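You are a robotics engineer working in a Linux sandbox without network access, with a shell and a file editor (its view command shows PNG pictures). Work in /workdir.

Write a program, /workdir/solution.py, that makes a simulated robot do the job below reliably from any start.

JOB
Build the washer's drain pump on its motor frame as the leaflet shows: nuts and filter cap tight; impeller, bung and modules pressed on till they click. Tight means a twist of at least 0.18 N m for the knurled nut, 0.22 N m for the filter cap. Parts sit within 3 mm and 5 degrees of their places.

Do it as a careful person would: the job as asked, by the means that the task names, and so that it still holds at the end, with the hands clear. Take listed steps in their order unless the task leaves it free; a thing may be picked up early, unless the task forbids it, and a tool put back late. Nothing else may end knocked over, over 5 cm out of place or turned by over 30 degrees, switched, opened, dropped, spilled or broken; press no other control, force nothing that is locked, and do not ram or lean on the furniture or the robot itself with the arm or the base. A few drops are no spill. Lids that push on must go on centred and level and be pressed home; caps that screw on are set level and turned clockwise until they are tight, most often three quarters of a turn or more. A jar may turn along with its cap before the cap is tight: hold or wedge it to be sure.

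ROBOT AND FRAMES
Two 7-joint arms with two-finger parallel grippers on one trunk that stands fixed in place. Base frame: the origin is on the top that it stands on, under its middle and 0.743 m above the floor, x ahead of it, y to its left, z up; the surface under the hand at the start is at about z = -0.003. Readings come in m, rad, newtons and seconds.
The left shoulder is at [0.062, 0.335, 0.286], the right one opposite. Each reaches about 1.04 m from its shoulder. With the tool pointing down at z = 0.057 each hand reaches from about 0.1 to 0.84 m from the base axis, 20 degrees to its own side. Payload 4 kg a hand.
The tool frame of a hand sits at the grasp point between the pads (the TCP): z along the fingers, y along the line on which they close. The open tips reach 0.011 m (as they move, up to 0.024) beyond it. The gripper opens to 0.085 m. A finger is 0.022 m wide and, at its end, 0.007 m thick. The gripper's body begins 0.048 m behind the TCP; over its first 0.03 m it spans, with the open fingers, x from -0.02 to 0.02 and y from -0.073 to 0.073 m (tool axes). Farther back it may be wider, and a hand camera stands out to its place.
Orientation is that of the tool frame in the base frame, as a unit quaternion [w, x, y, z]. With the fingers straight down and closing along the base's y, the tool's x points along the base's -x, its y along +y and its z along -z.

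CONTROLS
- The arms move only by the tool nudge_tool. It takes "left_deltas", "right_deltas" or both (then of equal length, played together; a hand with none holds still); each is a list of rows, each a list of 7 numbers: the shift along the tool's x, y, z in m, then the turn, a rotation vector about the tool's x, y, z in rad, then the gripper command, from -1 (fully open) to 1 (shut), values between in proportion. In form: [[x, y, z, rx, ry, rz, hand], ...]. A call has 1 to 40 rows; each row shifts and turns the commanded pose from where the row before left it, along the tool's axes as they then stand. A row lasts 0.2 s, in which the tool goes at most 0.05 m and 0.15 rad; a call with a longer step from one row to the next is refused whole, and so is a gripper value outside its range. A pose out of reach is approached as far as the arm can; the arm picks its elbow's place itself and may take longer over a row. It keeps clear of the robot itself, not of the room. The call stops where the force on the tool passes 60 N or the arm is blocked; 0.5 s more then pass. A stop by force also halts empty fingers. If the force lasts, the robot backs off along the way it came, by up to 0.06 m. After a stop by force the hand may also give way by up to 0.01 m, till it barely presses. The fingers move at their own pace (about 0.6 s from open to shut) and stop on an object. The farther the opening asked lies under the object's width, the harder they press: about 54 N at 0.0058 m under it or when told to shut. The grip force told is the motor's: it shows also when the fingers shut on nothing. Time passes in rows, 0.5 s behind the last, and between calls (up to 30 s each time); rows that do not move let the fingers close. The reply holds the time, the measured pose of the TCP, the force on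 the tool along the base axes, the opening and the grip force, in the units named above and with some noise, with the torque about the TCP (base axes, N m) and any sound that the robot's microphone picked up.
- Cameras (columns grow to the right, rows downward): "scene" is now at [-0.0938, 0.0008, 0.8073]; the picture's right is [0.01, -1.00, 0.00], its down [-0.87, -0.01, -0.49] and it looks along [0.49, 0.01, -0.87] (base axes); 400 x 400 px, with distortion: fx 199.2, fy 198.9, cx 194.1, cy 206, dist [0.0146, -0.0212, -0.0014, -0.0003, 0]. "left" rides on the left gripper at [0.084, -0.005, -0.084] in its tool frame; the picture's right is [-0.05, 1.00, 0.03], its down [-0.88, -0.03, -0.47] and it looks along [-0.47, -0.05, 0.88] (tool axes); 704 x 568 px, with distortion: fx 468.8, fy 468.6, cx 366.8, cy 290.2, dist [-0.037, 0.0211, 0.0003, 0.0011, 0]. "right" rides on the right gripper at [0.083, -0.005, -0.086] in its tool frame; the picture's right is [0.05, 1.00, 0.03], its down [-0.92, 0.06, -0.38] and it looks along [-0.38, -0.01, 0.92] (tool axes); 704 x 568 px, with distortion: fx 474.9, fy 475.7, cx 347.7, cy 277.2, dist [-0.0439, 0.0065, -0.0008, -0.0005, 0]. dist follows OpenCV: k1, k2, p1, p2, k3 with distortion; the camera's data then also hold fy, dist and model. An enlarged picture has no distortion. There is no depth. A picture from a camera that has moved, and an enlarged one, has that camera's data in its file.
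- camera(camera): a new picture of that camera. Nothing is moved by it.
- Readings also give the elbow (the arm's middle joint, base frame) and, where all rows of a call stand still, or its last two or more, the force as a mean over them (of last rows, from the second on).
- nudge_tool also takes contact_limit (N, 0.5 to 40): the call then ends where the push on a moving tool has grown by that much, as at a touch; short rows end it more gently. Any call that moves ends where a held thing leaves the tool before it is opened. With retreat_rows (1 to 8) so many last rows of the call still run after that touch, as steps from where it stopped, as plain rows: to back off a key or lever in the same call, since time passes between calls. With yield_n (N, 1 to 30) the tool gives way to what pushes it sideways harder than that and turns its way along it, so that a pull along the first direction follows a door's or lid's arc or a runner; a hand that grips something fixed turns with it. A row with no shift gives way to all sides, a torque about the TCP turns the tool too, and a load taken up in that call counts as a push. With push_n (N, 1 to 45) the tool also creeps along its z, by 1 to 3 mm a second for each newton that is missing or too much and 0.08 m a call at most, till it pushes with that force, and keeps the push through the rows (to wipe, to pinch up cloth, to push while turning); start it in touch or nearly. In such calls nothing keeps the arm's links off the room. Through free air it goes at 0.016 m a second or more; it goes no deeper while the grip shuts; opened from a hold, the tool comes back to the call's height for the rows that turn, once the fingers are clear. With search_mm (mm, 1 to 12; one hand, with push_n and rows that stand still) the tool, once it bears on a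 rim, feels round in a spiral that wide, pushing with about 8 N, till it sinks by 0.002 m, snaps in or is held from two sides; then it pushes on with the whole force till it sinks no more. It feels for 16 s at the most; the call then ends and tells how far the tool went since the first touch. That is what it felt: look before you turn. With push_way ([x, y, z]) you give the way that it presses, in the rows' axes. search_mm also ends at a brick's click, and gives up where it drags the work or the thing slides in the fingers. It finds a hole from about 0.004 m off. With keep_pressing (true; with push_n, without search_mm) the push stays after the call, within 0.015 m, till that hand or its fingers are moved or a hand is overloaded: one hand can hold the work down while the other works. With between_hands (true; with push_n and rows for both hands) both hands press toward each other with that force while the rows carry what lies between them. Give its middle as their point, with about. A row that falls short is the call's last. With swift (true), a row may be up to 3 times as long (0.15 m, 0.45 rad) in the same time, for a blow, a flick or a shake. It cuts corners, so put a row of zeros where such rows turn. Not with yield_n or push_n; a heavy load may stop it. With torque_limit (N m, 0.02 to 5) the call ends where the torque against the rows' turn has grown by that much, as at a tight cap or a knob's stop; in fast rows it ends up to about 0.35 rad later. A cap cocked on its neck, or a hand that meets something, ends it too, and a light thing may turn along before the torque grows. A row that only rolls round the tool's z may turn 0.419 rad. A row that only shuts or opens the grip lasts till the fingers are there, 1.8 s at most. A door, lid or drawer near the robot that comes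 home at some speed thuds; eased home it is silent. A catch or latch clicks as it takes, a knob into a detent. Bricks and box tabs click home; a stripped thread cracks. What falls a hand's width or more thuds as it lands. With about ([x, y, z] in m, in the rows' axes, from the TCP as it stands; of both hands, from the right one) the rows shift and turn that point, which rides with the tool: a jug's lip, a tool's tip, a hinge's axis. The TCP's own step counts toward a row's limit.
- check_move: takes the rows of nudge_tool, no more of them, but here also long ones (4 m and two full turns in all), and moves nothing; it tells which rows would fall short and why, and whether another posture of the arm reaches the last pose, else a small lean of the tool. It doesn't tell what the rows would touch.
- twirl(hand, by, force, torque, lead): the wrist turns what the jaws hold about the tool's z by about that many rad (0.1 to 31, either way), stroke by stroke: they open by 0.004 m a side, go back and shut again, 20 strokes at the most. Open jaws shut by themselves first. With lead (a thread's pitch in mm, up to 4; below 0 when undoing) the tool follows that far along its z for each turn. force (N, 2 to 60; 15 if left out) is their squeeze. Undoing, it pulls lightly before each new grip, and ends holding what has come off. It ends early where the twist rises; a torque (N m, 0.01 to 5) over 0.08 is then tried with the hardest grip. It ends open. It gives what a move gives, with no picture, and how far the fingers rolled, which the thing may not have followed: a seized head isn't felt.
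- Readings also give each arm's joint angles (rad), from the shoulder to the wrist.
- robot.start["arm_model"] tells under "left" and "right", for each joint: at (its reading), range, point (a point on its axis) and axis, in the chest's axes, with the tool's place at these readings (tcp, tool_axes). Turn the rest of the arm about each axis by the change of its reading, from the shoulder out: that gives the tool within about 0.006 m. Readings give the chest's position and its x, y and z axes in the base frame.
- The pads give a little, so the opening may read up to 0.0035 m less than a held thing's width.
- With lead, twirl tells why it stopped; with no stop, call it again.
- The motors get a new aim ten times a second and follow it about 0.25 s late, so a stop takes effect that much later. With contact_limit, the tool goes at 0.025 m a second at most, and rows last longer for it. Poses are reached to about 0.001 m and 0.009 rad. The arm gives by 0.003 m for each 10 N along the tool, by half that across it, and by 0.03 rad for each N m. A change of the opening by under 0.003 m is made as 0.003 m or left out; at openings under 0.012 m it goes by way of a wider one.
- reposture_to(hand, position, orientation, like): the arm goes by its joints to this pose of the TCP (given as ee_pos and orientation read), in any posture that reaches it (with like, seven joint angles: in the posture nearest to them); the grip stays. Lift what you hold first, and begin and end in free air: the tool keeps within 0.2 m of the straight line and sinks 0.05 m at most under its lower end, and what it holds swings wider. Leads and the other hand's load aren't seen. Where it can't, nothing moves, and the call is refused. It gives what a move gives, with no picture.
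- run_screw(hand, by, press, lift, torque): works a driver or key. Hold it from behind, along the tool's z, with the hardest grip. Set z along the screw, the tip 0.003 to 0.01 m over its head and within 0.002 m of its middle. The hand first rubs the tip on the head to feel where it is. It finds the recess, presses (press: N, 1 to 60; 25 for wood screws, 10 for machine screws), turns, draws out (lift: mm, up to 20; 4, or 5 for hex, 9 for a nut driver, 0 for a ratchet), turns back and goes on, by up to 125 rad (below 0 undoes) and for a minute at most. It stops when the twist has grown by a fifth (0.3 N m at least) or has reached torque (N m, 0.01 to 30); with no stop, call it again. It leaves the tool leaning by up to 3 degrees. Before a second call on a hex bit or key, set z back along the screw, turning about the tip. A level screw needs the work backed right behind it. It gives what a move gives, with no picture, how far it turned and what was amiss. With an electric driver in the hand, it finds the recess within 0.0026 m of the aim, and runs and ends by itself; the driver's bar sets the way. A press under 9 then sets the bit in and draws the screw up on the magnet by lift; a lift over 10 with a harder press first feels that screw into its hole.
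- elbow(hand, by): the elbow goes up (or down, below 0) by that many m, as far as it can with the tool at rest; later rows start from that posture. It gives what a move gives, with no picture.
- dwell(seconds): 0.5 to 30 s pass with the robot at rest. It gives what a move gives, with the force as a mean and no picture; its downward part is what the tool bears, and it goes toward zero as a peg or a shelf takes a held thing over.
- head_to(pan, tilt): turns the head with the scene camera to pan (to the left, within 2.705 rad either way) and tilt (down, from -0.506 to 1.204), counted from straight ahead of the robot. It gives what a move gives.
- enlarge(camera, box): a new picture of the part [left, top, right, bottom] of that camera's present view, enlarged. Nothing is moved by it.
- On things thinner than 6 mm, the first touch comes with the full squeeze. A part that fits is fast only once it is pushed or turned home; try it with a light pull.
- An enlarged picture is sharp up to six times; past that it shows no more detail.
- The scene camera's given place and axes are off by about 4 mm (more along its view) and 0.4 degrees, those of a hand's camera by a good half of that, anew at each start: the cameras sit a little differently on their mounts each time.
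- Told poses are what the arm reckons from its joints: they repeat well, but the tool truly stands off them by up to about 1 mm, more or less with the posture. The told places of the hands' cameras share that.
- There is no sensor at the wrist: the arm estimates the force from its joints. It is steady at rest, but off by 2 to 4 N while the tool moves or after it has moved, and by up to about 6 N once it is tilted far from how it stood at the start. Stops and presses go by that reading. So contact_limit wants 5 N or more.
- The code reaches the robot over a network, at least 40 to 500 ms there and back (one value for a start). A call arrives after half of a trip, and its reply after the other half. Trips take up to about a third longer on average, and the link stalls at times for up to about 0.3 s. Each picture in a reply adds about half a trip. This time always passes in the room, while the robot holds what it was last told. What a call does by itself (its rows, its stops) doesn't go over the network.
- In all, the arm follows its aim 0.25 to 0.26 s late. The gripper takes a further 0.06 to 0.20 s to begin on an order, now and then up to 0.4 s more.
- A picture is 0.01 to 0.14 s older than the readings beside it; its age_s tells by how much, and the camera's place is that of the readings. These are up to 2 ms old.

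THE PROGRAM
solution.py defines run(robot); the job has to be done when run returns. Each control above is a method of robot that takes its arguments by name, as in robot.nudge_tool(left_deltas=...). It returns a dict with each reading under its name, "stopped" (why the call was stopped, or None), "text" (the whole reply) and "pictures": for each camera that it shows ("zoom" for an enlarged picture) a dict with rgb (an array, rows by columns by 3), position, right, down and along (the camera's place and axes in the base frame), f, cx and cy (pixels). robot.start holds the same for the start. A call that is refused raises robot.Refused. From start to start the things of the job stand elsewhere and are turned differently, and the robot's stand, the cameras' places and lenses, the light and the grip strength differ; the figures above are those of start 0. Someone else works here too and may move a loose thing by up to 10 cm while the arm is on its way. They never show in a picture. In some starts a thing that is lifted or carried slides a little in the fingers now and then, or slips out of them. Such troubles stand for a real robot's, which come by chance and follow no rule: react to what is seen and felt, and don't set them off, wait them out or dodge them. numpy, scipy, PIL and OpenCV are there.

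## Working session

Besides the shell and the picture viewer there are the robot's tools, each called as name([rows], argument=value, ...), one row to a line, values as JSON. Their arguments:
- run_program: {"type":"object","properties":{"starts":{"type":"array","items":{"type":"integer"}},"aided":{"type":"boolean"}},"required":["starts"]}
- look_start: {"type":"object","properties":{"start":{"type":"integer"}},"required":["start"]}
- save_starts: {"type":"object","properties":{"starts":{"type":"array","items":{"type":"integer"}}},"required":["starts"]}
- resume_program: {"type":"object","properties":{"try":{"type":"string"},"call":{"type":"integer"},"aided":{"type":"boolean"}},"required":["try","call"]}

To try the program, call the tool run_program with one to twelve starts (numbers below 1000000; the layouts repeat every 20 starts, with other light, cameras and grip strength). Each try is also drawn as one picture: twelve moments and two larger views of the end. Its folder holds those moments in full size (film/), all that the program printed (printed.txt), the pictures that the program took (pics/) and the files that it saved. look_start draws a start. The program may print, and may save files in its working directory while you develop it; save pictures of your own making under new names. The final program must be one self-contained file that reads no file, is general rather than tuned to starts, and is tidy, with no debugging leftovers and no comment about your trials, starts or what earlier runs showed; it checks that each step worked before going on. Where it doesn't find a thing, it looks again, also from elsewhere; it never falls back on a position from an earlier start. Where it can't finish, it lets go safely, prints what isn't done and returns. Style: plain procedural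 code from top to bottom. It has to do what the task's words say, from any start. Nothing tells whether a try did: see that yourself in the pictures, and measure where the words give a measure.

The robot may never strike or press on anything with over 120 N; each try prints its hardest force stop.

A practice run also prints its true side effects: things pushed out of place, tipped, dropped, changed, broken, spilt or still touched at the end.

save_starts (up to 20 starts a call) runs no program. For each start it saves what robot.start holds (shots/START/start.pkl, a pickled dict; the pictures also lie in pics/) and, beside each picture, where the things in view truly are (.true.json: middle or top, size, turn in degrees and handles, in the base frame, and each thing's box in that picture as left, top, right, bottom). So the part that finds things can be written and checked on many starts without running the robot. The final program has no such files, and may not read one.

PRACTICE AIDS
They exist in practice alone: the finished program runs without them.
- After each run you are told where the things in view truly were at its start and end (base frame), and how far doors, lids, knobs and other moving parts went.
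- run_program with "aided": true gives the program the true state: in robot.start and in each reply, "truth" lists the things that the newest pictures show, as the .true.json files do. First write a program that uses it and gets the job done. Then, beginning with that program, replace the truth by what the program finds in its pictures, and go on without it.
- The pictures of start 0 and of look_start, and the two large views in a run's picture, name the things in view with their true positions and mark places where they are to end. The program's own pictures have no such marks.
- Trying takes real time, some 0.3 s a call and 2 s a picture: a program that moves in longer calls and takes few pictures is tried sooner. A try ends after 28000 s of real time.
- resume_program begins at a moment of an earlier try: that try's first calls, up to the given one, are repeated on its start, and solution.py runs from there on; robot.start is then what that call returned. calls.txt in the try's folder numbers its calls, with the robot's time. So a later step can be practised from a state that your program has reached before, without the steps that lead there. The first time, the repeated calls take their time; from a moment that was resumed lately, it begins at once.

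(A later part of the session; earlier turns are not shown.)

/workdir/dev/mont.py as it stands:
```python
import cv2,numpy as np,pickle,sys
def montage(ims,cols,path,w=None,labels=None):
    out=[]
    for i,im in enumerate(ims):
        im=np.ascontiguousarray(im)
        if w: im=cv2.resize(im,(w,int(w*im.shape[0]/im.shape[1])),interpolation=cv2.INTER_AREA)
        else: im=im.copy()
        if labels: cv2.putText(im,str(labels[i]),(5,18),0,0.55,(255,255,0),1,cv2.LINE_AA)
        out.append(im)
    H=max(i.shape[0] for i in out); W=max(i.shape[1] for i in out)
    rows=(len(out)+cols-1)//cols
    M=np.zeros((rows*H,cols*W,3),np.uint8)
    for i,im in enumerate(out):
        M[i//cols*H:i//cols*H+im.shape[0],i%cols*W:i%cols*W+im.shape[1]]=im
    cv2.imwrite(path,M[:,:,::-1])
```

run_program(starts=[64,65,69,72,76,77,60,61,62,63,66,67])

```text
start 64: the program ran to its end; ended at 1775 s after 770 calls; force stops 0; side effects: none; picture: runs/037_start64/film.png
truly, at the start (base frame, m): magnet rotor middle [0.278, 0.111, 0.029], turned -164.0 degrees; copper coil middle [0.368, 0.128, 0.012], turned 176.0 degrees; copper coil middle [0.318, -0.187, 0.012], turned 154.0 degrees; bearing plate middle [0.272, 0.349, 0.008], turned 67.0 degrees; shaft seal middle [0.494, 0.302, 0.004], turned -51.0 degrees; housing gasket middle [0.186, 0.326, 0.002]; pump housing middle [0.415, -0.089, 0.028], turned 164.0 degrees; rubber buffer middle [0.34, 0.277, 0.003], turned -111.0 degrees; rubber buffer middle [0.298, -0.325, 0.003], turned 126.0 degrees; lint filter middle [0.422, 0.227, 0.02], turned -55.0 degrees; impeller middle [0.422, 0.311, 0.005], turned 168.0 degrees; knurled nut middle [0.156, -0.263, 0.006], turned 55.0 degrees; filter cap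 middle [0.459, -0.298, 0.018], turned 150.0 degrees; cut-out module middle [0.347, 0.071, 0.006], turned -180.0 degrees; capacitor module middle [0.315, 0.142, 0.006], turned -1.0 degrees; leaflet middle [0.663, 0.065, 0.125], turned -91.0 degrees
truly, at the end (base frame, m): magnet rotor middle [0.472, 0.089, 0.051], turned -142.0 degrees; copper coil middle [0.475, 0.117, 0.034], turned 174.0 degrees; copper coil middle [0.469, 0.061, 0.034], turned 84.0 degrees; bearing plate middle [0.472, 0.089, 0.061], turned 84.0 degrees; shaft seal middle [0.472, 0.089, 0.065], turned -48.0 degrees; housing gasket middle [0.47, 0.09, 0.062]; pump housing middle [0.472, 0.09, 0.096], turned -96.0 degrees; rubber buffer middle [0.465, 0.027, 0.076], turned -121.0 degrees; lint filter middle [0.473, 0.09, 0.115], turned -73.0 degrees; impeller middle [0.472, 0.089, 0.079], turned 174.0 degrees; filter cap middle [0.473, 0.09, 0.133], turned 36.0 degrees; drain bung middle [0.431, 0.094, 0.094], turned 95.0 degrees; cut-out module middle [0.424, 0.132, 0.03], turned 85.0 degrees; capacitor module middle [0.416, 0.057, 0.03], turned 84.0 degrees; drain hose pack middle [0.424, 0.605, 0.028], turned -38.0 degrees; drive belt pack middle [0.332, -0.438, 0.028], turned -84.0 degrees

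start 65: the program ran to its end; ended at 2902 s after 1379 calls; force stops 0; side effects: none; picture: runs/037_start65/film.png
truly, at the start (base frame, m): magnet rotor middle [0.304, -0.404, 0.024], turned -23.0 degrees; copper coil middle [0.336, -0.073, 0.006], turned -33.0 degrees; copper coil middle [0.229, -0.514, 0.006], turned -146.0 degrees; bearing plate middle [0.591, 0.231, 0.011], turned -17.0 degrees; shaft seal middle [0.27, -0.25, -0.002], turned -156.0 degrees; housing gasket middle [0.135, -0.06, -0.004]; pump housing middle [0.443, -0.368, 0.023], turned -90.0 degrees; rubber buffer middle [0.277, 0.06, -0.003], turned -124.0 degrees; rubber buffer middle [0.325, -0.281, -0.003], turned 166.0 degrees; lint filter middle [0.441, 0.037, 0.015], turned 160.0 degrees; impeller middle [0.515, 0.07, 0.0], turned 121.0 degrees; knurled nut middle [0.241, -0.415, 0.0], turned -75.0 degrees; knurled nut middle [0.207, -0.189, 0.0], turned -160.0 degrees; filter cap middle [0.32, -0.162, 0.013], turned -124.0 degrees; drain bung middle [0.538, -0.099, 0.002], turned 2.0 degrees; cut-out module middle [0.236, -0.1, 0.0], turned -20.0 degrees
truly, at the end (base frame, m): copper coil middle [0.465, -0.137, 0.03], turned -93.0 degrees; bearing plate middle [0.466, -0.108, 0.057], turned 87.0 degrees; pump housing middle [0.466, -0.108, 0.092], turned 87.0 degrees; rubber buffer middle [0.469, -0.046, 0.072], turned 163.0 degrees; lint filter middle [0.467, -0.108, 0.112], turned 147.0 degrees; impeller middle [0.466, -0.108, 0.075], turned 87.0 degrees; filter cap middle [0.466, -0.108, 0.13], turned 10.0 degrees; drain bung middle [0.248, 0.024, 0.002], turned -136.0 degrees; capacitor module middle [0.411, -0.144, 0.025], turned 87.0 degrees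; drive belt pack middle [0.34, -0.634, 0.024], turned -86.0 degrees; drain hose pack middle [0.356, 0.43, 0.024], turned -107.0 degrees; inlet valve pack middle [0.576, -0.66, 0.073], turned -158.0 degrees; wall bracket pack middle [0.398, 0.852, 0.024], turned -94.0 degrees
Gave up, as the bung does not go on. Not fitted: bung

start 69: the program ran to its end; ended at 1707 s after 734 calls; force stops 0; side effects: none; picture: runs/037_start69/film.png
truly, at the start (base frame, m): magnet rotor middle [0.243, 0.104, 0.02], turned 21.0 degrees; copper coil middle [0.356, -0.103, 0.004], turned -34.0 degrees; copper coil middle [0.246, -0.319, 0.004], turned -78.0 degrees; bearing plate middle [0.471, 0.427, 0.009], turned -18.0 degrees; shaft seal middle [0.321, -0.026, -0.004], turned -102.0 degrees; housing gasket middle [0.35, 0.287, -0.006]; pump housing middle [0.563, -0.27, 0.019], turned 152.0 degrees; rubber buffer middle [0.346, 0.086, -0.005], turned 2.0 degrees; rubber buffer middle [0.346, 0.043, -0.005], turned 17.0 degrees; lint filter middle [0.514, 0.259, 0.012], turned 171.0 degrees; impeller middle [0.386, 0.042, -0.003], turned -142.0 degrees; knurled nut middle [0.387, 0.192, -0.002], turned 66.0 degrees; knurled nut middle [0.429, 0.335, -0.002], turned 99.0 degrees; filter cap middle [0.273, 0.32, 0.01], turned 125.0 degrees; drain bung middle [0.257, -0.064, -0.001], turned 43.0 degrees; cut-out module middle [0.45, -0.053, -0.002], turned -102.0 degrees
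truly, at the end (base frame, m): copper coil middle [0.476, 0.086, 0.026], turned -5.0 degrees; copper coil middle [0.471, 0.03, 0.026], turned -95.0 degrees; bearing plate middle [0.474, 0.057, 0.053], turned -95.0 degrees; housing gasket middle [0.475, 0.056, 0.053]; pump housing middle [0.473, 0.057, 0.087], turned -94.0 degrees; rubber buffer middle [0.468, -0.004, 0.067], turned 9.0 degrees; rubber buffer middle [0.479, 0.118, 0.067], turned 11.0 degrees; lint filter middle [0.474, 0.058, 0.106], turned 132.0 degrees; impeller middle [0.473, 0.058, 0.07], turned -95.0 degrees; knurled nut middle [0.468, -0.004, 0.079], turned -7.0 degrees; knurled nut middle [0.479, 0.119, 0.079], turned 11.0 degrees; filter cap middle [0.474, 0.057, 0.123], turned 53.0 degrees; drain bung middle [0.432, 0.061, 0.085], turned 159.0 degrees; cut-out module middle [0.425, 0.099, 0.021], turned 85.0 degrees; drain hose pack middle [0.373, 0.599, 0.022], turned -84.0 degrees; drive belt pack middle [0.269, -0.452, 0.022], turned -103.0 degrees

start 72: the program ran to its end; ended at 1988 s after 838 calls; force stops 0; side effects: none; picture: runs/037_start72/film.png
truly, at the start (base frame, m): magnet rotor middle [0.283, -0.22, 0.029], turned 10.0 degrees; copper coil middle [0.227, -0.075, 0.011], turned 73.0 degrees; copper coil middle [0.346, 0.003, 0.011], turned 64.0 degrees; bearing plate middle [0.325, 0.392, 0.008], turned 89.0 degrees; shaft seal middle [0.314, -0.165, 0.003], turned -57.0 degrees; housing gasket middle [0.54, 0.383, 0.001]; pump housing middle [0.519, -0.158, 0.028], turned -102.0 degrees; rubber buffer middle [0.359, -0.074, 0.002], turned -148.0 degrees; rubber buffer middle [0.34, 0.204, 0.002], turned 132.0 degrees; lint filter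 middle [0.434, -0.373, 0.019], turned -100.0 degrees; impeller middle [0.334, 0.132, 0.004], turned 73.0 degrees; knurled nut middle [0.39, -0.354, 0.005], turned -85.0 degrees; knurled nut middle [0.221, 0.098, 0.005], turned 109.0 degrees; filter cap middle [0.395, 0.191, 0.018], turned -176.0 degrees; drain bung middle [0.565, -0.373, 0.006], turned -2.0 degrees; cut-out module middle [0.65, -0.18, 0.005], turned 74.0 degrees
truly, at the end (base frame, m): magnet rotor middle [0.466, 0.032, 0.052], turned -1.0 degrees; copper coil middle [0.469, 0.002, 0.035], turned 95.0 degrees; copper coil middle [0.463, 0.062, 0.035], turned 95.0 degrees; bearing plate middle [0.467, 0.032, 0.063], turned 95.0 degrees; shaft seal middle [0.466, 0.031, 0.066], turned -8.0 degrees; housing gasket middle [0.465, 0.031, 0.064]; pump housing middle [0.467, 0.032, 0.099], turned -85.0 degrees; rubber buffer middle [0.472, -0.033, 0.079], turned -139.0 degrees; rubber buffer middle [0.46, 0.097, 0.079], turned -175.0 degrees; impeller middle [0.466, 0.032, 0.081], turned 5.0 degrees; knurled nut middle [0.471, -0.033, 0.09], turned 154.0 degrees; knurled nut middle [0.461, 0.096, 0.09], turned -62.0 degrees; filter cap middle [0.467, 0.032, 0.138], turned 113.0 degrees; drain bung middle [0.423, 0.028, 0.097], turned 48.0 degrees; cut-out module middle [0.409, 0.067, 0.03], turned 95.0 degrees; capacitor module middle [0.415, -0.012, 0.03], turned 95.0 degrees

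start 76: the program ran to its end; ended at 1641 s after 875 calls; force stops 0; side effects: none; picture: runs/037_start76/film.png
truly, at the start (base frame, m): magnet rotor middle [0.314, 0.534, 0.024], turned -131.0 degrees; copper coil middle [0.106, 0.009, 0.007], turned 49.0 degrees; copper coil middle [0.274, 0.5, 0.007], turned -130.0 degrees; bearing plate middle [0.584, 0.428, 0.003], turned 120.0 degrees; shaft seal middle [0.381, -0.167, -0.002], turned -98.0 degrees; housing gasket middle [0.341, 0.372, -0.004]; pump housing middle [0.455, -0.04, 0.023], turned -80.0 degrees; rubber buffer middle [0.461, 0.551, -0.003], turned 92.0 degrees; rubber buffer middle [0.284, 0.255, -0.003], turned -120.0 degrees; lint filter middle [0.475, -0.223, 0.015], turned -92.0 degrees; impeller middle [0.339, 0.251, 0.0], turned 152.0 degrees; knurled nut middle [0.271, 0.083, 0.0], turned 112.0 degrees; knurled nut middle [0.407, -0.294, 0.0], turned -100.0 degrees; filter cap middle [0.318, 0.158, 0.013], turned -102.0 degrees; drain bung middle [0.293, -0.125, 0.002], turned 42.0 degrees; cut-out module middle [0.246, 0.181, 0.0], turned -112.0 degrees
truly, at the end (base frame, m): magnet rotor middle [0.44, 0.148, 0.047], turned 118.0 degrees; copper coil middle [0.443, 0.177, 0.03], turned 85.0 degrees; bearing plate middle [0.44, 0.147, 0.057], turned 84.0 degrees; housing gasket middle [0.439, 0.145, 0.058]; pump housing middle [0.455, -0.04, 0.023], turned -80.0 degrees; rubber buffer middle [0.461, 0.551, -0.003], turned 92.0 degrees; rubber buffer middle [0.284, 0.255, -0.003], turned -120.0 degrees; lint filter middle [0.475, -0.223, 0.015], turned -92.0 degrees; impeller middle [0.177, 0.038, 0.0], turned 2.0 degrees; knurled nut middle [0.271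, 0.083, 0.0], turned 112.0 degrees; knurled nut middle [0.407, -0.294, 0.0], turned -100.0 degrees; filter cap middle [0.318, 0.158, 0.013], turned -102.0 degrees; cut-out module middle [0.246, 0.181, 0.0], turned -112.0 degrees; capacitor module middle [0.062, -0.075, 0.0], turned -94.0 degrees; drive belt pack middle [0.258, -0.351, 0.093], turned -134.0 degrees; drain hose pack middle [0.372, 0.702, 0.024], turned -93.0 degrees
Gave up, as the impeller has turned in the fingers. Not fitted: impeller, housing, buffer, buffer, nut, nut, filter, cap, capacitor, cut-out, bung

start 77: the program ran to its end; ended at 2134 s after 847 calls; force stops 0; side effects: none; picture: runs/037_start77/film.png
truly, at the start (base frame, m): magnet rotor middle [0.302, 0.157, 0.026], turned -80.0 degrees; copper coil middle [0.367, -0.005, 0.009], turned 103.0 degrees; copper coil middle [0.461, -0.267, 0.009], turned -124.0 degrees; bearing plate middle [0.368, 0.275, 0.006], turned 165.0 degrees; shaft seal middle [0.287, -0.271, 0.001], turned -32.0 degrees; housing gasket middle [0.227, 0.547, -0.001]; pump housing middle [0.531, -0.11, 0.025], turned -132.0 degrees; rubber buffer middle [0.574, 0.017, 0.0], turned 160.0 degrees; rubber buffer middle [0.369, 0.044, 0.0], turned 81.0 degrees; lint filter middle [0.325, -0.12, 0.017], turned -3.0 degrees; impeller middle [0.308, 0.111, 0.002], turned -61.0 degrees; knurled nut middle [0.302, -0.051, 0.003], turned 92.0 degrees; knurled nut middle [0.52, 0.252, 0.003], turned -126.0 degrees; filter cap middle [0.267, 0.367, 0.016], turned 128.0 degrees; drain bung middle [0.517, 0.02, 0.004], turned 54.0 degrees; cut-out module middle [0.37, -0.209, 0.003], turned 160.0 degrees
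truly, at the end (base frame, m): copper coil middle [0.489, 0.103, 0.031], turned 89.0 degrees; copper coil middle [0.49, 0.159, 0.031], turned -90.0 degrees; bearing plate middle [0.489, 0.131, 0.058], turned 90.0 degrees; housing gasket middle [0.487, 0.131, 0.059]; pump housing middle [0.489, 0.13, 0.092], turned -90.0 degrees; rubber buffer middle [0.491, 0.192, 0.073], turned 160.0 degrees; rubber buffer middle [0.489, 0.07, 0.073], turned 80.0 degrees; knurled nut middle [0.49, 0.193, 0.084], turned 98.0 degrees; knurled nut middle [0.489, 0.069, 0.084], turned 108.0 degrees; filter cap middle [0.49, 0.13, 0.129], turned 47.0 degrees; drain bung middle [0.448, 0.13, 0.09], turned 158.0 degrees; cut-out module middle [0.439, 0.169, 0.028], turned 89.0 degrees; capacitor module middle [0.438, 0.094, 0.028], turned 89.0 degrees; drain hose pack middle [0.363, 0.635, 0.025], turned -126.0 degrees; drive belt pack middle [0.365, -0.413, 0.025], turned -92.0 degrees

start 60: the program ran to its end; ended at 1521 s after 724 calls; force stops 0; side effects: none; picture: runs/037_start60/film.png
truly, at the start (base frame, m): magnet rotor middle [0.548, 0.143, 0.029], turned -99.0 degrees; copper coil middle [0.515, -0.181, 0.011], turned 139.0 degrees; copper coil middle [0.634, -0.453, 0.011], turned 159.0 degrees; bearing plate middle [0.255, 0.31, 0.008], turned -103.0 degrees; shaft seal middle [0.437, -0.479, 0.003], turned -131.0 degrees; housing gasket middle [0.351, 0.165, 0.001]; pump housing middle [0.342, -0.029, 0.028], turned -139.0 degrees; rubber buffer middle [0.442, 0.163, 0.002], turned 29.0 degrees; lint filter middle [0.35, -0.299, 0.019], turned 68.0 degrees; impeller middle [0.353, -0.165, 0.004], turned 74.0 degrees; knurled nut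 middle [0.204, 0.179, 0.005], turned -17.0 degrees; knurled nut middle [0.548, -0.154, 0.005], turned 23.0 degrees; filter cap middle [0.433, -0.202, 0.018], turned -67.0 degrees; drain bung middle [0.376, 0.076, 0.006], turned 44.0 degrees; cut-out module middle [0.434, -0.27, 0.005], turned -12.0 degrees; capacitor module middle [0.352, -0.216, 0.005], turned 132.0 degrees
truly, at the end (base frame, m): magnet rotor middle [0.484, -0.043, 0.053], turned -113.0 degrees; copper coil middle [0.484, -0.013, 0.035], turned -179.0 degrees; copper coil middle [0.485, -0.072, 0.035], turned -179.0 degrees; bearing plate middle [0.485, -0.043, 0.063], turned -89.0 degrees; housing gasket middle [0.485, -0.043, 0.064]; pump housing middle [0.485, -0.043, 0.099], turned -89.0 degrees; rubber buffer middle [0.484, 0.022, 0.079], turned 46.0 degrees; impeller middle [0.484, -0.043, 0.081], turned 1.0 degrees; knurled nut middle [0.485, -0.108, 0.09], turned -54.0 degrees; filter cap middle [0.485, -0.043, 0.138], turned -7.0 degrees; drain bung middle [0.441, -0.043, 0.097], turned -135.0 degrees; capacitor module middle [0.431, -0.083, 0.03], turned 91.0 degrees; drive belt pack middle [0.372, -0.59, 0.026], turned -90.0 degrees; drain hose pack middle [0.357, 0.5, 0.026], turned -87.0 degrees; wall bracket pack middle [0.351, 0.91, 0.072], turned -172.0 degrees

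start 61: the program ran to its end; ended at 1683 s after 769 calls; force stops 0; side effects: none; picture: runs/037_start61/film.png
truly, at the start (base frame, m): magnet rotor middle [0.215, -0.096, 0.022], turned -88.0 degrees; copper coil middle [0.717, -0.303, 0.005], turned 85.0 degrees; copper coil middle [0.409, 0.209, 0.005], turned 84.0 degrees; bearing plate middle [0.426, 0.344, 0.014], turned -88.0 degrees; shaft seal middle [0.302, 0.122, -0.003], turned -171.0 degrees; housing gasket middle [0.267, 0.35, -0.005]; pump housing middle [0.553, -0.228, 0.021], turned -91.0 degrees; rubber buffer middle [0.339, -0.111, -0.004], turned -176.0 degrees; rubber buffer middle [0.386, 0.038, -0.004], turned -23.0 degrees; lint filter middle [0.458, -0.358, 0.013], turned 115.0 degrees; impeller middle [0.483, 0.159, -0.001], turned 136.0 degrees; knurled nut middle [0.473, -0.294, -0.001], turned -116.0 degrees; filter cap middle [0.37, -0.032, 0.012], turned 61.0 degrees; drain bung middle [0.309, 0.193, 0.001], turned -63.0 degrees; cut-out module middle [0.243, 0.167, -0.001], turned -96.0 degrees; capacitor module middle [0.321, -0.382, -0.001], turned -172.0 degrees
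truly, at the end (base frame, m): copper coil middle [0.503, 0.035, 0.028], turned -177.0 degrees; copper coil middle [0.506, -0.021, 0.028], turned 92.0 degrees; bearing plate middle [0.505, 0.007, 0.055], turned -88.0 degrees; shaft seal middle [0.505, 0.007, 0.057], turned 139.0 degrees; housing gasket middle [0.504, 0.007, 0.055]; pump housing middle [0.505, 0.007, 0.089], turned -88.0 degrees; rubber buffer middle [0.502, 0.068, 0.07], turned -144.0 degrees; rubber buffer middle [0.508, -0.055, 0.07], turned -21.0 degrees; impeller middle [0.505, 0.007, 0.072], turned -178.0 degrees; filter cap middle [0.505, 0.007, 0.126], turned 130.0 degrees; drain bung middle [0.463, 0.005, 0.087], turned 149.0 degrees; drain hose pack middle [0.34, 0.536, 0.022], turned -89.0 degrees; drive belt pack middle [0.385, -0.549, 0.022], turned -91.0 degrees

start 62: the program ran to its end; ended at 1557 s after 728 calls; force stops 0; side effects: none; picture: runs/037_start62/film.png
truly, at the start (base frame, m): magnet rotor middle [0.355, -0.176, 0.029], turned -24.0 degrees; copper coil middle [0.233, 0.324, 0.011], turned -47.0 degrees; copper coil middle [0.294, 0.254, 0.011], turned 158.0 degrees; bearing plate middle [0.418, 0.385, 0.015], turned 79.0 degrees; housing gasket middle [0.091, 0.163, 0.001]; pump housing middle [0.462, -0.152, 0.028], turned -91.0 degrees; rubber buffer middle [0.327, 0.109, 0.002], turned -53.0 degrees; rubber buffer middle [0.366, -0.308, 0.002], turned 133.0 degrees; lint filter middle [0.645, 0.282, 0.019], turned -77.0 degrees; knurled nut middle [0.355, -0.089, 0.005], turned -11.0 degrees; knurled nut middle [0.166, 0.223, 0.005], turned 154.0 degrees; filter cap middle [0.503, -0.307, 0.018], turned -119.0 degrees; drain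 bung middle [0.338, 0.029, 0.006], turned 66.0 degrees; cut-out module middle [0.496, -0.249, 0.005], turned -175.0 degrees; capacitor module middle [0.181, -0.305, 0.005], turned 141.0 degrees; ribbed rest middle [0.443, 0.361, 0.003], turned -146.0 degrees
truly, at the end (base frame, m): copper coil middle [0.445, 0.038, 0.035], turned 1.0 degrees; copper coil middle [0.444, 0.096, 0.035], turned -178.0 degrees; bearing plate middle [0.444, 0.067, 0.063], turned 91.0 degrees; housing gasket middle [0.443, 0.066, 0.063]; pump housing middle [0.444, 0.067, 0.098], turned -89.0 degrees; rubber buffer middle [0.443, 0.132, 0.078], turned -49.0 degrees; lint filter middle [0.445, 0.067, 0.118], turned -163.0 degrees; knurled nut middle [0.446, 0.003, 0.09], turned 147.0 degrees; filter cap middle [0.444, 0.067, 0.137], turned 135.0 degrees; drain bung middle [0.4, 0.066, 0.097], turned -10.0 degrees; drain hose pack middle [0.25, 0.594, 0.029], turned -88.0 degrees; drive belt pack middle [0.318, -0.453, 0.029], turned -114.0 degrees; door seal pack middle [0.518, 0.597, 0.038], turned -106.0 degrees

start 63: the program ran to its end; ended at 2029 s after 854 calls; force stops 0; side effects: none; picture: runs/037_start63/film.png
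truly, at the start (base frame, m): magnet rotor middle [0.343, 0.491, 0.025], turned 40.0 degrees; copper coil middle [0.234, 0.131, 0.009], turned 176.0 degrees; copper coil middle [0.318, 0.33, 0.009], turned 52.0 degrees; bearing plate middle [0.266, 0.232, 0.005], turned 174.0 degrees; shaft seal middle [0.344, -0.245, 0.001], turned -55.0 degrees; housing gasket middle [0.345, 0.547, -0.001]; pump housing middle [0.421, -0.089, 0.024], turned -99.0 degrees; rubber buffer middle [0.292, 0.158, 0.0], turned 173.0 degrees; rubber buffer middle [0.525, 0.168, 0.0], turned 169.0 degrees; lint filter middle [0.514, 0.319, 0.017], turned 80.0 degrees; knurled nut middle [0.554, 0.409, 0.003], turned -16.0 degrees; knurled nut middle [0.215, -0.162, 0.003], turned -1.0 degrees; filter cap middle [0.479, -0.217, 0.015], turned 33.0 degrees; drain bung middle [0.325, 0.049, 0.004], turned -137.0 degrees; cut-out module middle [0.484, 0.056, 0.003], turned 164.0 degrees; capacitor module middle [0.506, 0.249, 0.003], turned 167.0 degrees
truly, at the end (base frame, m): copper coil middle [0.433, 0.146, 0.031], turned 177.0 degrees; copper coil middle [0.435, 0.201, 0.031], turned 89.0 degrees; bearing plate middle [0.434, 0.173, 0.057], turned 87.0 degrees; housing gasket middle [0.435, 0.173, 0.058]; pump housing middle [0.434, 0.172, 0.091], turned -93.0 degrees; rubber buffer middle [0.438, 0.234, 0.072], turned -107.0 degrees; lint filter middle [0.434, 0.173, 0.11], turned 65.0 degrees; knurled nut middle [0.43, 0.112, 0.083], turned 105.0 degrees; knurled nut middle [0.437, 0.234, 0.083], turned -175.0 degrees; filter cap middle [0.435, 0.172, 0.128], turned 32.0 degrees; drain bung middle [0.393, 0.175, 0.09], turned -51.0 degrees; cut-out module middle [0.385, 0.213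, 0.026], turned 86.0 degrees; capacitor module middle [0.381, 0.139, 0.026], turned 86.0 degrees; drain hose pack middle [0.311, 0.689, 0.027], turned -52.0 degrees; drive belt pack middle [0.313, -0.365, 0.027], turned -89.0 degrees; ribbed rest middle [0.499, 0.493, 0.002], turned -61.0 degrees

start 66: the program ran to its end; ended at 1025 s after 427 calls; force stops 0; side effects: none; picture: runs/037_start66/film.png
truly, at the start (base frame, m): magnet rotor middle [0.419, 0.307, 0.028], turned -91.0 degrees; copper coil middle [0.56, -0.021, 0.011], turned 114.0 degrees; copper coil middle [0.268, 0.148, 0.011], turned -18.0 degrees; bearing plate middle [0.336, 0.395, 0.007], turned -25.0 degrees; shaft seal middle [0.514, -0.189, 0.003], turned -1.0 degrees; housing gasket middle [0.258, -0.009, 0.001]; pump housing middle [0.609, -0.368, 0.027], turned 86.0 degrees; rubber buffer middle [0.262, -0.129, 0.002], turned 82.0 degrees; lint filter middle [0.404, -0.256, 0.019], turned 97.0 degrees; impeller middle [0.394, -0.159, 0.004], turned 90.0 degrees; knurled nut middle [0.31, -0.11, 0.005], turned 35.0 degrees; knurled nut middle [0.338, -0.054, 0.005], turned 137.0 degrees; filter cap middle [0.262, -0.329, 0.017], turned -170.0 degrees; cut-out module middle [0.404, 0.139, 0.005], turned 132.0 degrees; capacitor module middle [0.464, -0.395, 0.005], turned -109.0 degrees; ribbed rest middle [0.505, 0.304, 0.003], turned -86.0 degrees
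truly, at the end (base frame, m): magnet rotor middle [0.482, -0.008, 0.05], turned -171.0 degrees; copper coil middle [0.48, -0.036, 0.033], turned 86.0 degrees; copper coil middle [0.483, 0.021, 0.033], turned -3.0 degrees; bearing plate middle [0.336, 0.395, 0.007], turned -25.0 degrees; housing gasket middle [0.258, -0.009, 0.001]; pump housing middle [0.609, -0.368, 0.027], turned 86.0 degrees; lint filter middle [0.404, -0.256, 0.019], turned 97.0 degrees; knurled nut middle [0.31, -0.11, 0.005], turned 35.0 degrees; knurled nut middle [0.338, -0.054, 0.005], turned 137.0 degrees; filter cap middle [0.262, -0.329, 0.017], turned -170.0 degrees; cut-out module middle [0.404, 0.139, 0.005], turned 132.0 degrees; capacitor module middle [0.464, -0.395, 0.005], turned -109.0 degrees; drive belt pack middle [0.314, -0.521, 0.027], turned -86.0 degrees; drain hose pack middle [0.4, 0.544, 0.027], turned -92.0 degrees
Gave up, as the plate lies where neither hand gets at it. Not fitted: plate, gasket, seal, impeller, housing, buffer, buffer, nut, nut, filter, cap, capacitor, cut-out, bung

start 67: the program ran to its end; ended at 3464 s after 1499 calls; force stops 1, the hardest at 61 N; side effects: none; picture: runs/037_start67/film.png
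truly, at the start (base frame, m): 
truly, at the end (base frame, m): magnet rotor middle [0.493, -0.016, 0.048], turned 30.0 degrees; copper coil middle [0.497, -0.043, 0.031], turned -83.0 degrees; copper coil middle [0.49, 0.012, 0.031], turned 7.0 degrees; bearing plate middle [0.494, -0.015, 0.057], turned 97.0 degrees; shaft seal middle [0.493, -0.016, 0.06], turned -172.0 degrees; housing gasket middle [0.495, -0.015, 0.058]; pump housing middle [0.494, -0.016, 0.091], turned -83.0 degrees; rubber buffer middle [0.5, -0.076, 0.072], turned 156.0 degrees; rubber buffer middle [0.486, 0.045, 0.072], turned -158.0 degrees; impeller middle [0.493, -0.016, 0.075], turned -83.0 degrees; knurled nut middle [0.486, 0.046, 0.083], turned 30.0 degrees; filter cap middle [0.494, -0.016, 0.128], turned 117.0 degrees; drain bung middle [0.452, -0.021, 0.09], turned 167.0 degrees; cut-out module middle [0.438, 0.016, 0.027], turned 97.0 degrees; capacitor module middle [0.446, -0.058, 0.027], turned 97.0 degrees; drive belt pack middle [0.428, -0.56, 0.101], turned -65.0 degrees
```

```bash
cd /workdir && cat dev/ov.sh dev/f dev/n.sh && dev/ov.sh 037 30
```

```text
#!/bin/bash
# overview of troubles in a batch
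for d in /workdir/runs/$1_*; do echo "## $(basename $d) $(tail -1 $d/notes.txt | cut -c1-14) $(cat $d/printed.txt | tail -1 | cut -c1-90)"; grep -E '!!!!|@@@@|REFUSED|check_move|blocked at|leant|askew' $d/notes.txt | grep -v -E "on purpose|left the tool" | awk '/slipped out/ && p~/@@@@/ {p=$0; next} {k=$0; sub(/^[^]]*]/,"",k); if(k!=q)print; q=k; p=$0}' | sed 's/  */ /g; s/\[ /[/g; s/ \]/]/g; s/ [0-9]*s\]/]/; s/!!!! TROUBLE\( the\)*/!/; s/ out of the fingers//; s/@@@@ DROP \([a-z-]*\).*/@\1/; s/askew \(0...\).*/askew \1/' | cut -c1-${2:-80} | tr '\n' ' '; echo; done
#!/bin/bash
echo "# $1"; /workdir/dev/n.sh $1 ${2:-0} ${3:-9999} ${4:-125} | grep -v -E "kept|frame|untwist|now |elbow|purpose|slip "
#!/bin/bash
# n.sh run from to
awk -v a=$2 -v b=$3 '{n=substr($1,2)+0; if(n>=a&&n<=b)print}' /workdir/runs/$1/notes.txt | grep -v CHECKP | sed 's/  */ /g; s/\[ /[/g; s/ \]/]/g; s/ [0-9]*s\]/]/' | cut -c1-${4:-130}
## 037_start60 [720 1512s] pi 

## 037_start61 [765 1675s] pi 
[244] ! gasket has swung round 
## 037_start62 [725 1551s] pi 
[156] ! coil slipped 
## 037_start63 [851 2018s] pi 
[467] ! nut is not between the 
## 037_start64 [766 1766s] pi 
[711] ! bung does not go on 
## 037_start65 [1372 2889s] k Gave up, as the bung does not go on. Not fitted: bung
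[790] ! bung does not go on 
## 037_start66 [427 1025s] no Gave up, as the plate lies where neither hand gets at it. Not fitted: plate, gasket, seal,
[173] ! plate lies where neith 
## 037_start67 [1496 3456s] p 
[248] ! gasket has swung round [393] ! housing slipped [506] ! nut slipped [695] ! capacitor is not betwe [938] ! no grasp takes the cut [1134] ! cut-out is not betwee [1323] ! no grasp takes the cu [1401] ! cut-out does not go o 
## 037_start69 [731 1699s] pi 

## 037_start72 [834 1977s] pi 
[465] ! filter slipped 
## 037_start76 [875 1641s] no Gave up, as the impeller has turned in the fingers. Not fitted: impeller, housing, buffer,
[207] ! gasket has swung round [366] ! impeller has turned in 
## 037_start77 [844 2124s] pi 
[128] ! coil is not between th [784] ! bung does not go on [786] ! stopped in row 3 (righ 
```

```bash
cd /workdir && dev/n.sh 037_start65 745 830 150; echo; dev/n.sh 037_start64 670 770 150
```

```text
[746] pic examined bung 3 [('0.99', 'up 1.00', '-0')]
[749] sight bung left 0.99 [0.16 -0.11 0.01] [0.01 0.03 0.88]
[749] pic foot bung -0.00 0.00
[749] == plan bung left 0.32 lean -10 
[753] sight bung left 0.98 [-0.13 -0.22 0.] [0.01 0. -0.02]
[757] gripped 15.1 of 15.4, 38 N, 0.79 [0.37 0.02 0.96] [-0.12 -0.35 0.03]
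[759] kept 0.73/0.73
[764] kept 0.70/0.73
[765] frame 0.91 [0.31 -0.29 -0.05]
[768] lowered [0.65 -0.46 19.65] [1.6 -2.4 2.1] True None
[769] push 12 {'search_mm': 3} [3.5 -0.2 11.] ['the left tool went since the first touch: [-0.0001, -0.0033, -0.0004]']
[769] searched [-0.05 -3.56 19.15] tilt 0.8 [-0. -3.58 19.15]
[771] kept 0.70/0.73
[773] kept 0.67/0.73
[774] frame 0.91 [0.21 -0.26 0.12]
[777] lowered [-0.28 -0.99 18.96] [-0.6 -5.7 1.8] True None
[778] push 12 {'search_mm': 3} [-0.2 -5.8 10.1] ['the left tool went since the first touch: [-0.0037, 0.0003, -0.0003]']
[778] searched [-4.38 -0.19 18.76] tilt 1.2 [-4.27 -0.41 18.77]
[780] kept 0.78/0.73
[782] kept 0.77/0.73
[783] frame 0.90 [0.43 -0.13 0.24]
[786] lowered [0.01 0.32 18.64] [1.5 -4.7 2.3] True None
[787] push 12 {'search_mm': 3} [3.6 -4.6 8.8] ['the left tool went since the first touch: [-0.0036, -0.0012, -0.0003]']
[787] searched [-3.59 -1.28 18.14] tilt 0.8 [-3.41 -1.45 18.16]
[789] kept 0.76/0.73
[790] !!!! TROUBLE the bung does not go on
[791] kept 0.78/0.73
[796] kept 0.63/0.73
[810] pic examined bung 3 [('0.99', 'up 1.00', '-0')]
[813] sight bung left 0.99 [0.35 0.26 0.01] [-0. 0.03 1.63]
[813] pic foot bung -0.00 0.00
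[813] == plan bung left 0.32 lean -10 
[817] sight bung left 0.85 [-0.36 -0.1 0.01] [0.01 0.01 -1.31]
[821] gripped 15.1 of 15.4, 41 N, 0.78 [0.05 0.01 0.11] [-0.57 -0.26 0.09]
[823] kept 0.77/0.79
[828] kept 0.73/0.79
[829] frame 0.91 [0.17 -0.31 -0.02]

[673] kept 0.93/0.83
[674] frame 0.91 [0.85 -0.56 -0.08]
[677] lowered [0.41 0.47 7.29] [0.9 1.1 2.1] True None
[678] push 12 {'search_mm': 3} [-1.4 1.1 0.7] ['the left tool went since the first touch: [0.001, 0.0006, -0.0008]', 'stopped in row 8 (left hand): it
[678] searched [1.41 1.07 6.29] tilt 0.5 [1.27 0.85 6.27]
[680] kept 0.95/0.83
[681] push 14 {} [-3.4 2.6 12.9] []
[682] push 24 {} [-7. 4. 23.8] []
[683] push 34 {} [-8.8 6. 33.7] []
[684] push 45 {} [-6.9 7. 43.3] []
[686] kept 0.48/0.83
[686] slip 0.73 0.72 [0. 0.02 7.41] [-0.19 6.06 0.09] gap 0.23
[687] frame 0.91 [0.94 -0.63 -0.16]
[690] lowered [-0.37 -0.34 8.29] [0.5 1.2 2.3] True None
[691] push 12 {'search_mm': 3} [-0.3 0.3 2.] ['the left tool went since the first touch: [0.0034, 0.0009, -0.0042]', 'stopped in row 8 (left hand): it
[691] searched [3.33 0.56 4.19] tilt 1.4 [3.9 0.55 4.27]
[693] kept 0.71/0.83
[694] push 14 {} [-2.9 3.2 13.5] []
[695] push 24 {} [-5.4 6. 24.2] []
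[696] push 34 {} [-7.3 7.7 34.6] []
[697] push 45 {} [-10. 9.2 45.7] []
[699] kept 0.66/0.83
[699] slip 0.72 0.73 [-0. 0. 0.22] [0.3 -1.22 -0.09] gap 0.06
[700] frame 0.88 [0.98 -0.77 -0.17]
[703] lowered [-0.03 0.36 8.1] [0. -0.1 2.9] True None
[704] push 12 {'search_mm': 3} [0.8 0.8 2.5] ['the left tool went since the first touch: [0.003, 0.0004, -0.0043]', 'stopped in row 8 (left hand): it 
[704] searched [3.17 0.66 3.7] tilt 1.6 [3.83 0.55 3.79]
[706] kept 0.63/0.83
[706] slip 0.72 0.73 [-0. -0.01 0.25] [0.25 -1.31 -0.04] gap 0.05
[707] push 14 {} [-3.7 2.5 14.2] []
[708] push 24 {} [-5.6 4.4 24.2] []
[709] push 34 {} [-7.5 7.7 33.7] []
[710] push 45 {} [-10.3 9.9 44.4] []
[711] !!!! TROUBLE the bung does not go on
[712] kept 0.73/0.83
[717] kept 0.71/0.83
[731] pic examined bung 3 [('0.99', 'up 1.00', '-0')]
[734] sight bung left 0.99 [0.86 0.5 0.] [0. 0.02 0.4]
[734] pic foot bung 0.00 0.61
[734] == plan bung right 0.33 lean -10 
[740] sight bung right 0.84 [0.07 -0.36 0.01] [-0.02 0.01 0.23]
[744] gripped 14.7 of 15.0, 35 N, 0.62 [0.25 -0.69 -1.27] [0.24 -0.33 -0.05]
[746] kept 0.87/0.87
[751] kept 0.87/0.87
[752] frame 0.85 [-0.72 -0.18 0.55]
[755] lowered [1.05 0.74 7.33] [0.4 -2.2 -2.3] True None
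[756] push 12 {'search_mm': 3} [-0.7 -2.4 -0.2] ['the right tool went since the first touch: [0.0009, 0.0008, -0.001]', 'stopped in row 8 (right hand)
[756] searched [1.65 1.44 6.43] tilt 1.0 [1.36 0.98 6.4]
[758] kept 0.87/0.87
[759] push 14 {} [-3.6 -6.7 14.8] []
[760] push 24 {} [-5.8 -9.9 25.1] []
[761] push 34 {} [-8. -12.8 34.5] ['heard: snap']
[761] end [1.05 0.94 -0.17]
[765] frame 0.80 [-0.8 -0.17 0.59]
[766] pic seat bung 0.76 [0.19 1. 1.76] 0.53
```

```bash
cd /workdir && dev/n.sh 037_start76 330 440 150; echo; dev/n.sh 037_start66 60 215 150
```

```text
[332] sight impeller right 0.91 [-2.76 -0.68 0.] [0.01 -0.01 0.04]
[336] gripped 29.9 of 30.1, 40 N, 0.65 [0.6 -0.5 -1.62] [-0.41 -0.13 0.01]
[338] kept 0.83/0.82
[343] kept 0.82/0.82
[344] frame 0.83 [0.25 -0.66 -0.54]
[347] lowered [0.27 1.11 6.1] [-1.5 0.1 1.1] True None
[348] kept 0.84/0.82
[349] push 14 {} [-2.5 -2. 14.4] []
[350] push 24 {} [-4.7 -3.3 24.] []
[351] push 34 {} [-5.2 -3. 33.] []
[352] push 45 {} [-8.7 -7.5 45.3] []
[354] kept 0.49/0.82
[354] slip 0.50 0.73 [0.34 -0.03 -1.13] [-0.33 -13.85 0.72] gap 4.94
[355] frame 0.78 [-0.03 -0.85 -0.55]
[358] lowered [-0.5 0.01 1.52] [-1.2 -0.3 2.1] True None
[359] kept 0.66/0.82
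[359] slip 0.68 0.83 [-0.01 0. 0.11] [0.26 -27.64 0.66] gap 2.22
[360] push 14 {} [-2.9 -2.3 13.3] []
[361] push 24 {} [-5.6 -6. 23.9] []
[362] push 34 {} [-8.4 -10.1 34.7] []
[363] push 45 {} [-11.3 -13.7 45.8] []
[365] kept 0.82/0.82
[366] frame 0.85 [0.27 -0.53 -0.47]
[366] !!!! TROUBLE the impeller has turned in the fingers
[367] kept 0.81/0.82
[372] kept 0.77/0.82
[388] pic examined impeller 3 [('0.95', 'up 1.00', '-0')]
[391] sight impeller left 0.94 [-0.19 -0.29 0.] [-0.02 0.05 -0.02]
[391] pic foot impeller -0.00 0.00
[391] == plan impeller right 0.00 lean -0 
[397] sight impeller right 0.83 [-1.54 -0.16 0.] [0.02 0.01 -0.22]
[401] gripped 29.9 of 30.1, 43 N, 0.67 [0.19 -0.34 -1.21] [-1.05 0.25 0.]
[403] kept 0.84/0.84
[408] kept 0.82/0.84
[409] frame 0.76 [0.28 -0.7 -0.44]
[412] lowered [0.97 2.01 6.48] [-2.2 -0.4 0.1] True None
[413] kept 0.83/0.84
[414] push 14 {} [-4.1 -3.9 14.1] []
[415] push 24 {} [-4.5 -4.6 23.3] []
[416] push 34 {} [-5.5 -5.2 34.3] []
[417] push 45 {} [-9. -9.8 45.6] []
[419] kept 0.32/0.84
[419] slip 0.52 0.96 [0.05 -0. 4.88] [-0.51 -40.57 0.52] gap 3.95
[420] frame 0.75 [0.2 -0.58 -0.52]
[420] !!!! TROUBLE the impeller has turned in the fingers
[421] kept 0.96/0.84
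[426] kept 0.96/0.84
[433] untwist right [-1.77 0.48 -1.1 1.43 0.12 1.74 2.25]
[434] now [-1.09 0.29 -0.01 1.45 -0.18 1.75 2.66]

[64] right [482.89 -6.85 -2.75] 0.943063633039277
[91] left [482.07 -7.82 -2.58] 0.9400388771480978
[91] blue 5.3041363 0.0
[91] found cap [0.26 -0.33 -0.] 1.07 up 1.0
[91] found gasket [0.26 -0.01 -0.] 0.99 up 1.0
[91] found capacitor [0.45 -0.39 0.] 0.92 up -0.0
[91] found cut-out [0.41 0.15 0.] 0.96 up -0.0
[91] found seal [0.52 -0.19 -0.] 0.98 up 1.0
[91] found bung [0.24 0.08 -0.] 0.99 up 1.0
[91] found impeller [0.4 -0.16 -0.] 0.91 up 1.0
[91] found nut [0.34 -0.05 -0.] 0.73 up 1.0
[91] found nut [0.31 -0.11 -0.] 0.66 up 1.0
[91] found nut [0.34 -0.05 -0.] 0.73 up 1.0
[91] found nut [0.31 -0.11 -0.] 0.66 up 1.0
[91] found coil [0.56 -0.02 -0.] 0.96 up 1.0
[91] found coil [0.27 0.15 -0.] 0.91 up 1.0
[91] found plate [0.28 -0.54 0.01] 0.74 up 1.0
[91] found plate [0.28 -0.55 0.02] 0.79 up -1.0
[91] found filter [0.41 -0.26 -0.] 0.86 up 1.0
[91] found rotor [0.42 0.31 -0.] 0.88 up 1.0
[91] found buffer [0.23 0.23 -0.] 0.99 up 1.0
[91] found buffer [0.26 -0.13 -0.] 0.99 up 1.0
[91] found housing [0.61 -0.37 -0.] 1.13 up 1.0
[91] == plan rotor left 0.00 lean 0 
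[95] sight rotor left 0.88 [-0.17 -0.06 -0.01] [-0.02 -0.03 -1.37]
[99] gripped 21.5 of 21.6, 37 N, 0.91 [-0.5 0.02 -0.28] [0.22 0.21 0.02]
[101] kept 0.93/0.92
[106] kept 0.93/0.92
[107] frame 0.81 [0.07 -0.01 -0.12]
[110] lowered [-0.06 -0.39 0.32] [-2.2 0.2 2.1] True None
[111] kept 0.88/0.92
[111] end [-0.06 -0.39 0.32]
[114] frame 0.82 [0.04 -0.15 -0.07]
[115] pic seat rotor 0.81 [-0.08 -0.04 -0.78] 0.40
[115] == plan coil left 0.12 lean -0 
[119] sight coil left 0.96 [-1.18 -0.79 -0.02] [0.01 -0.02 0.16]
[123] gripped 25.4 of 26.3, 35 N, 0.95 [0.53 0.16 -0.41] [0.21 0.09 0.04]
[125] kept 0.95/0.95
[130] kept 0.95/0.95
[131] frame 0.85 [-0.13 -0.3 -0.25]
[134] lowered [0.01 -0.09 0.32] [-2.3 -0.2 1.9] True None
[135] hidden 0.48
[135] end [0.01 -0.09 0.32]
[138] frame 0.86 [-0.1 0.09 -0.15]
[139] pic seat coil 0.92 [0.22 -0.04 -1.24] 0.40
[139] == plan coil right 0.10 lean 0 
[146] sight coil right 0.97 [-0.25 0.86 0.] [0.02 -0.01 -0.34]
[150] gripped 25.4 of 26.3, 35 N, 0.95 [0.24 0.33 -0.68] [0.19 0.58 -0.05]
[152] kept 0.94/0.95
[157] kept 0.96/0.95
[158] frame 0.85 [-0.28 0.16 0.28]
[161] lowered [0.02 -0.04 26.19] [-0.5 -0.7 -0.3] True None
[162] push 12 {'search_mm': 3} [0.7 2.9 9.2] ['the right tool went since the first touch: [-0.0005, -0.0007, -0.0002]']
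[162] searched [-0.18 -1.04 -0.01] tilt 0.4 [-0.32 -1.15 -0.01]
[164] kept 0.92/0.95
[164] end [-0.48 -1.04 0.09]
[167] frame 0.87 [-0.28 -0.06 0.55]
[168] pic seat coil 0.95 [-0.3 -0.01 0.23] 0.42
[173] pic examined plate 1 [('0.65', 'up -0.96', '-3'), ('0.53', 'up 1.00', '6')]
[173] collar 0.08
[173] !!!! TROUBLE the plate lies where neither hand gets at it
[187] seems plate [261.24 -534.53 43.33] 0.83 up -1.0
[196] pic examined plate 3 [('0.78', 'up -1.00', '16'), ('0.78', 'up -1.00', '35')]
[196] collar 0.05
[196] !!!! TROUBLE the plate lies where neither hand gets at it
[210] seems plate [277.68 -528.41 13.53] 0.84 up -1.0
```

```bash
cd /workdir && cat dev/show.py dev/c.py && python dev/show.py 037_start65 520 749 757 764 765 771 64:673 64:680 64:686 64:693
```

```text
import sys; sys.path.insert(0,'/workdir/dev')
from mont import montage
import cv2,glob,numpy as np,pickle,functools,re
@functools.cache
def log(run):
    f=open(f'/workdir/runs/{run}/log.pkl','rb'); out=[]
    while True:
        try: out.append(pickle.load(f))
        except Exception: return out
run=sys.argv[1]; w=int(sys.argv[2]); ns=sys.argv[3:]
ims=[]
for n in ns:
    r=run
    if ':' in n: r,n=n.split(':'); r=run.split('_')[0]+'_start'+r if '_' not in r else r
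    m=re.search(r"^_RESUME='(.*)'",open(f'/workdir/runs/{r}/solution.py').read(),re.M)
    off=pickle.load(open(m[1],'rb'))[-1] if m else 0
    p=list(log(r)[int(n)-off][2]['pictures'].values())[0]
    ims.append(np.uint8((cv2.imdecode(p['rgb'],1)/255.)**0.75*255))
montage(ims,min(len(ims),1600//w),'/workdir/tmp/a.png',w,ns)
import sys
exec(open('dev/lib.py').read())
run_=sys.argv[1]
m=re.search(r"^_RESUME='(.*)'",open(f'/workdir/runs/{run_}/solution.py').read(),re.M)
off=pickle.load(open(m[1],'rb'))[-1] if m else 0
cks=sorted(glob.glob(f'runs/{run_}/ck*.pkl'))
if cks: load_ck(run_,int(cks[0][-6:-4]))
F=inverse(world['frame']) if cks and len(sys.argv)<5 else np.eye(4)
L=readlog(run_)
np.set_printoptions(precision=1)
for n in range(int(sys.argv[2]),int(sys.argv[3])+1):
    name,k,r=L[n-off]
    if isinstance(r,str): print(n,name,'REFUSED',r[:100]); continue
    if 'time_s' in r and name!='dwell':
        state['reply']=r; h=k.get('hand') or [a for a in k if 'deltas' in a][0][:-7]; t=F@tool(h)
        print(re.sub(r'\s+',' ',' '.join(map(str,(n,h[0],name[:5],*[f'{a[:4]}={b}' for a,b in k.items() if np.isscalar(b) and a!='hand'],len(k.get(h+'_deltas',[])),t[:3,3]/MM,'tilt %.0f'%np.degrees(np.arccos(-t[2,2])),np.array(r[h+'_wrist_force']),'w%.1f'%(r[h+'_grip_width']/MM),r.get('heard') or '',(r['stopped'] or '')[:90])))))
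```

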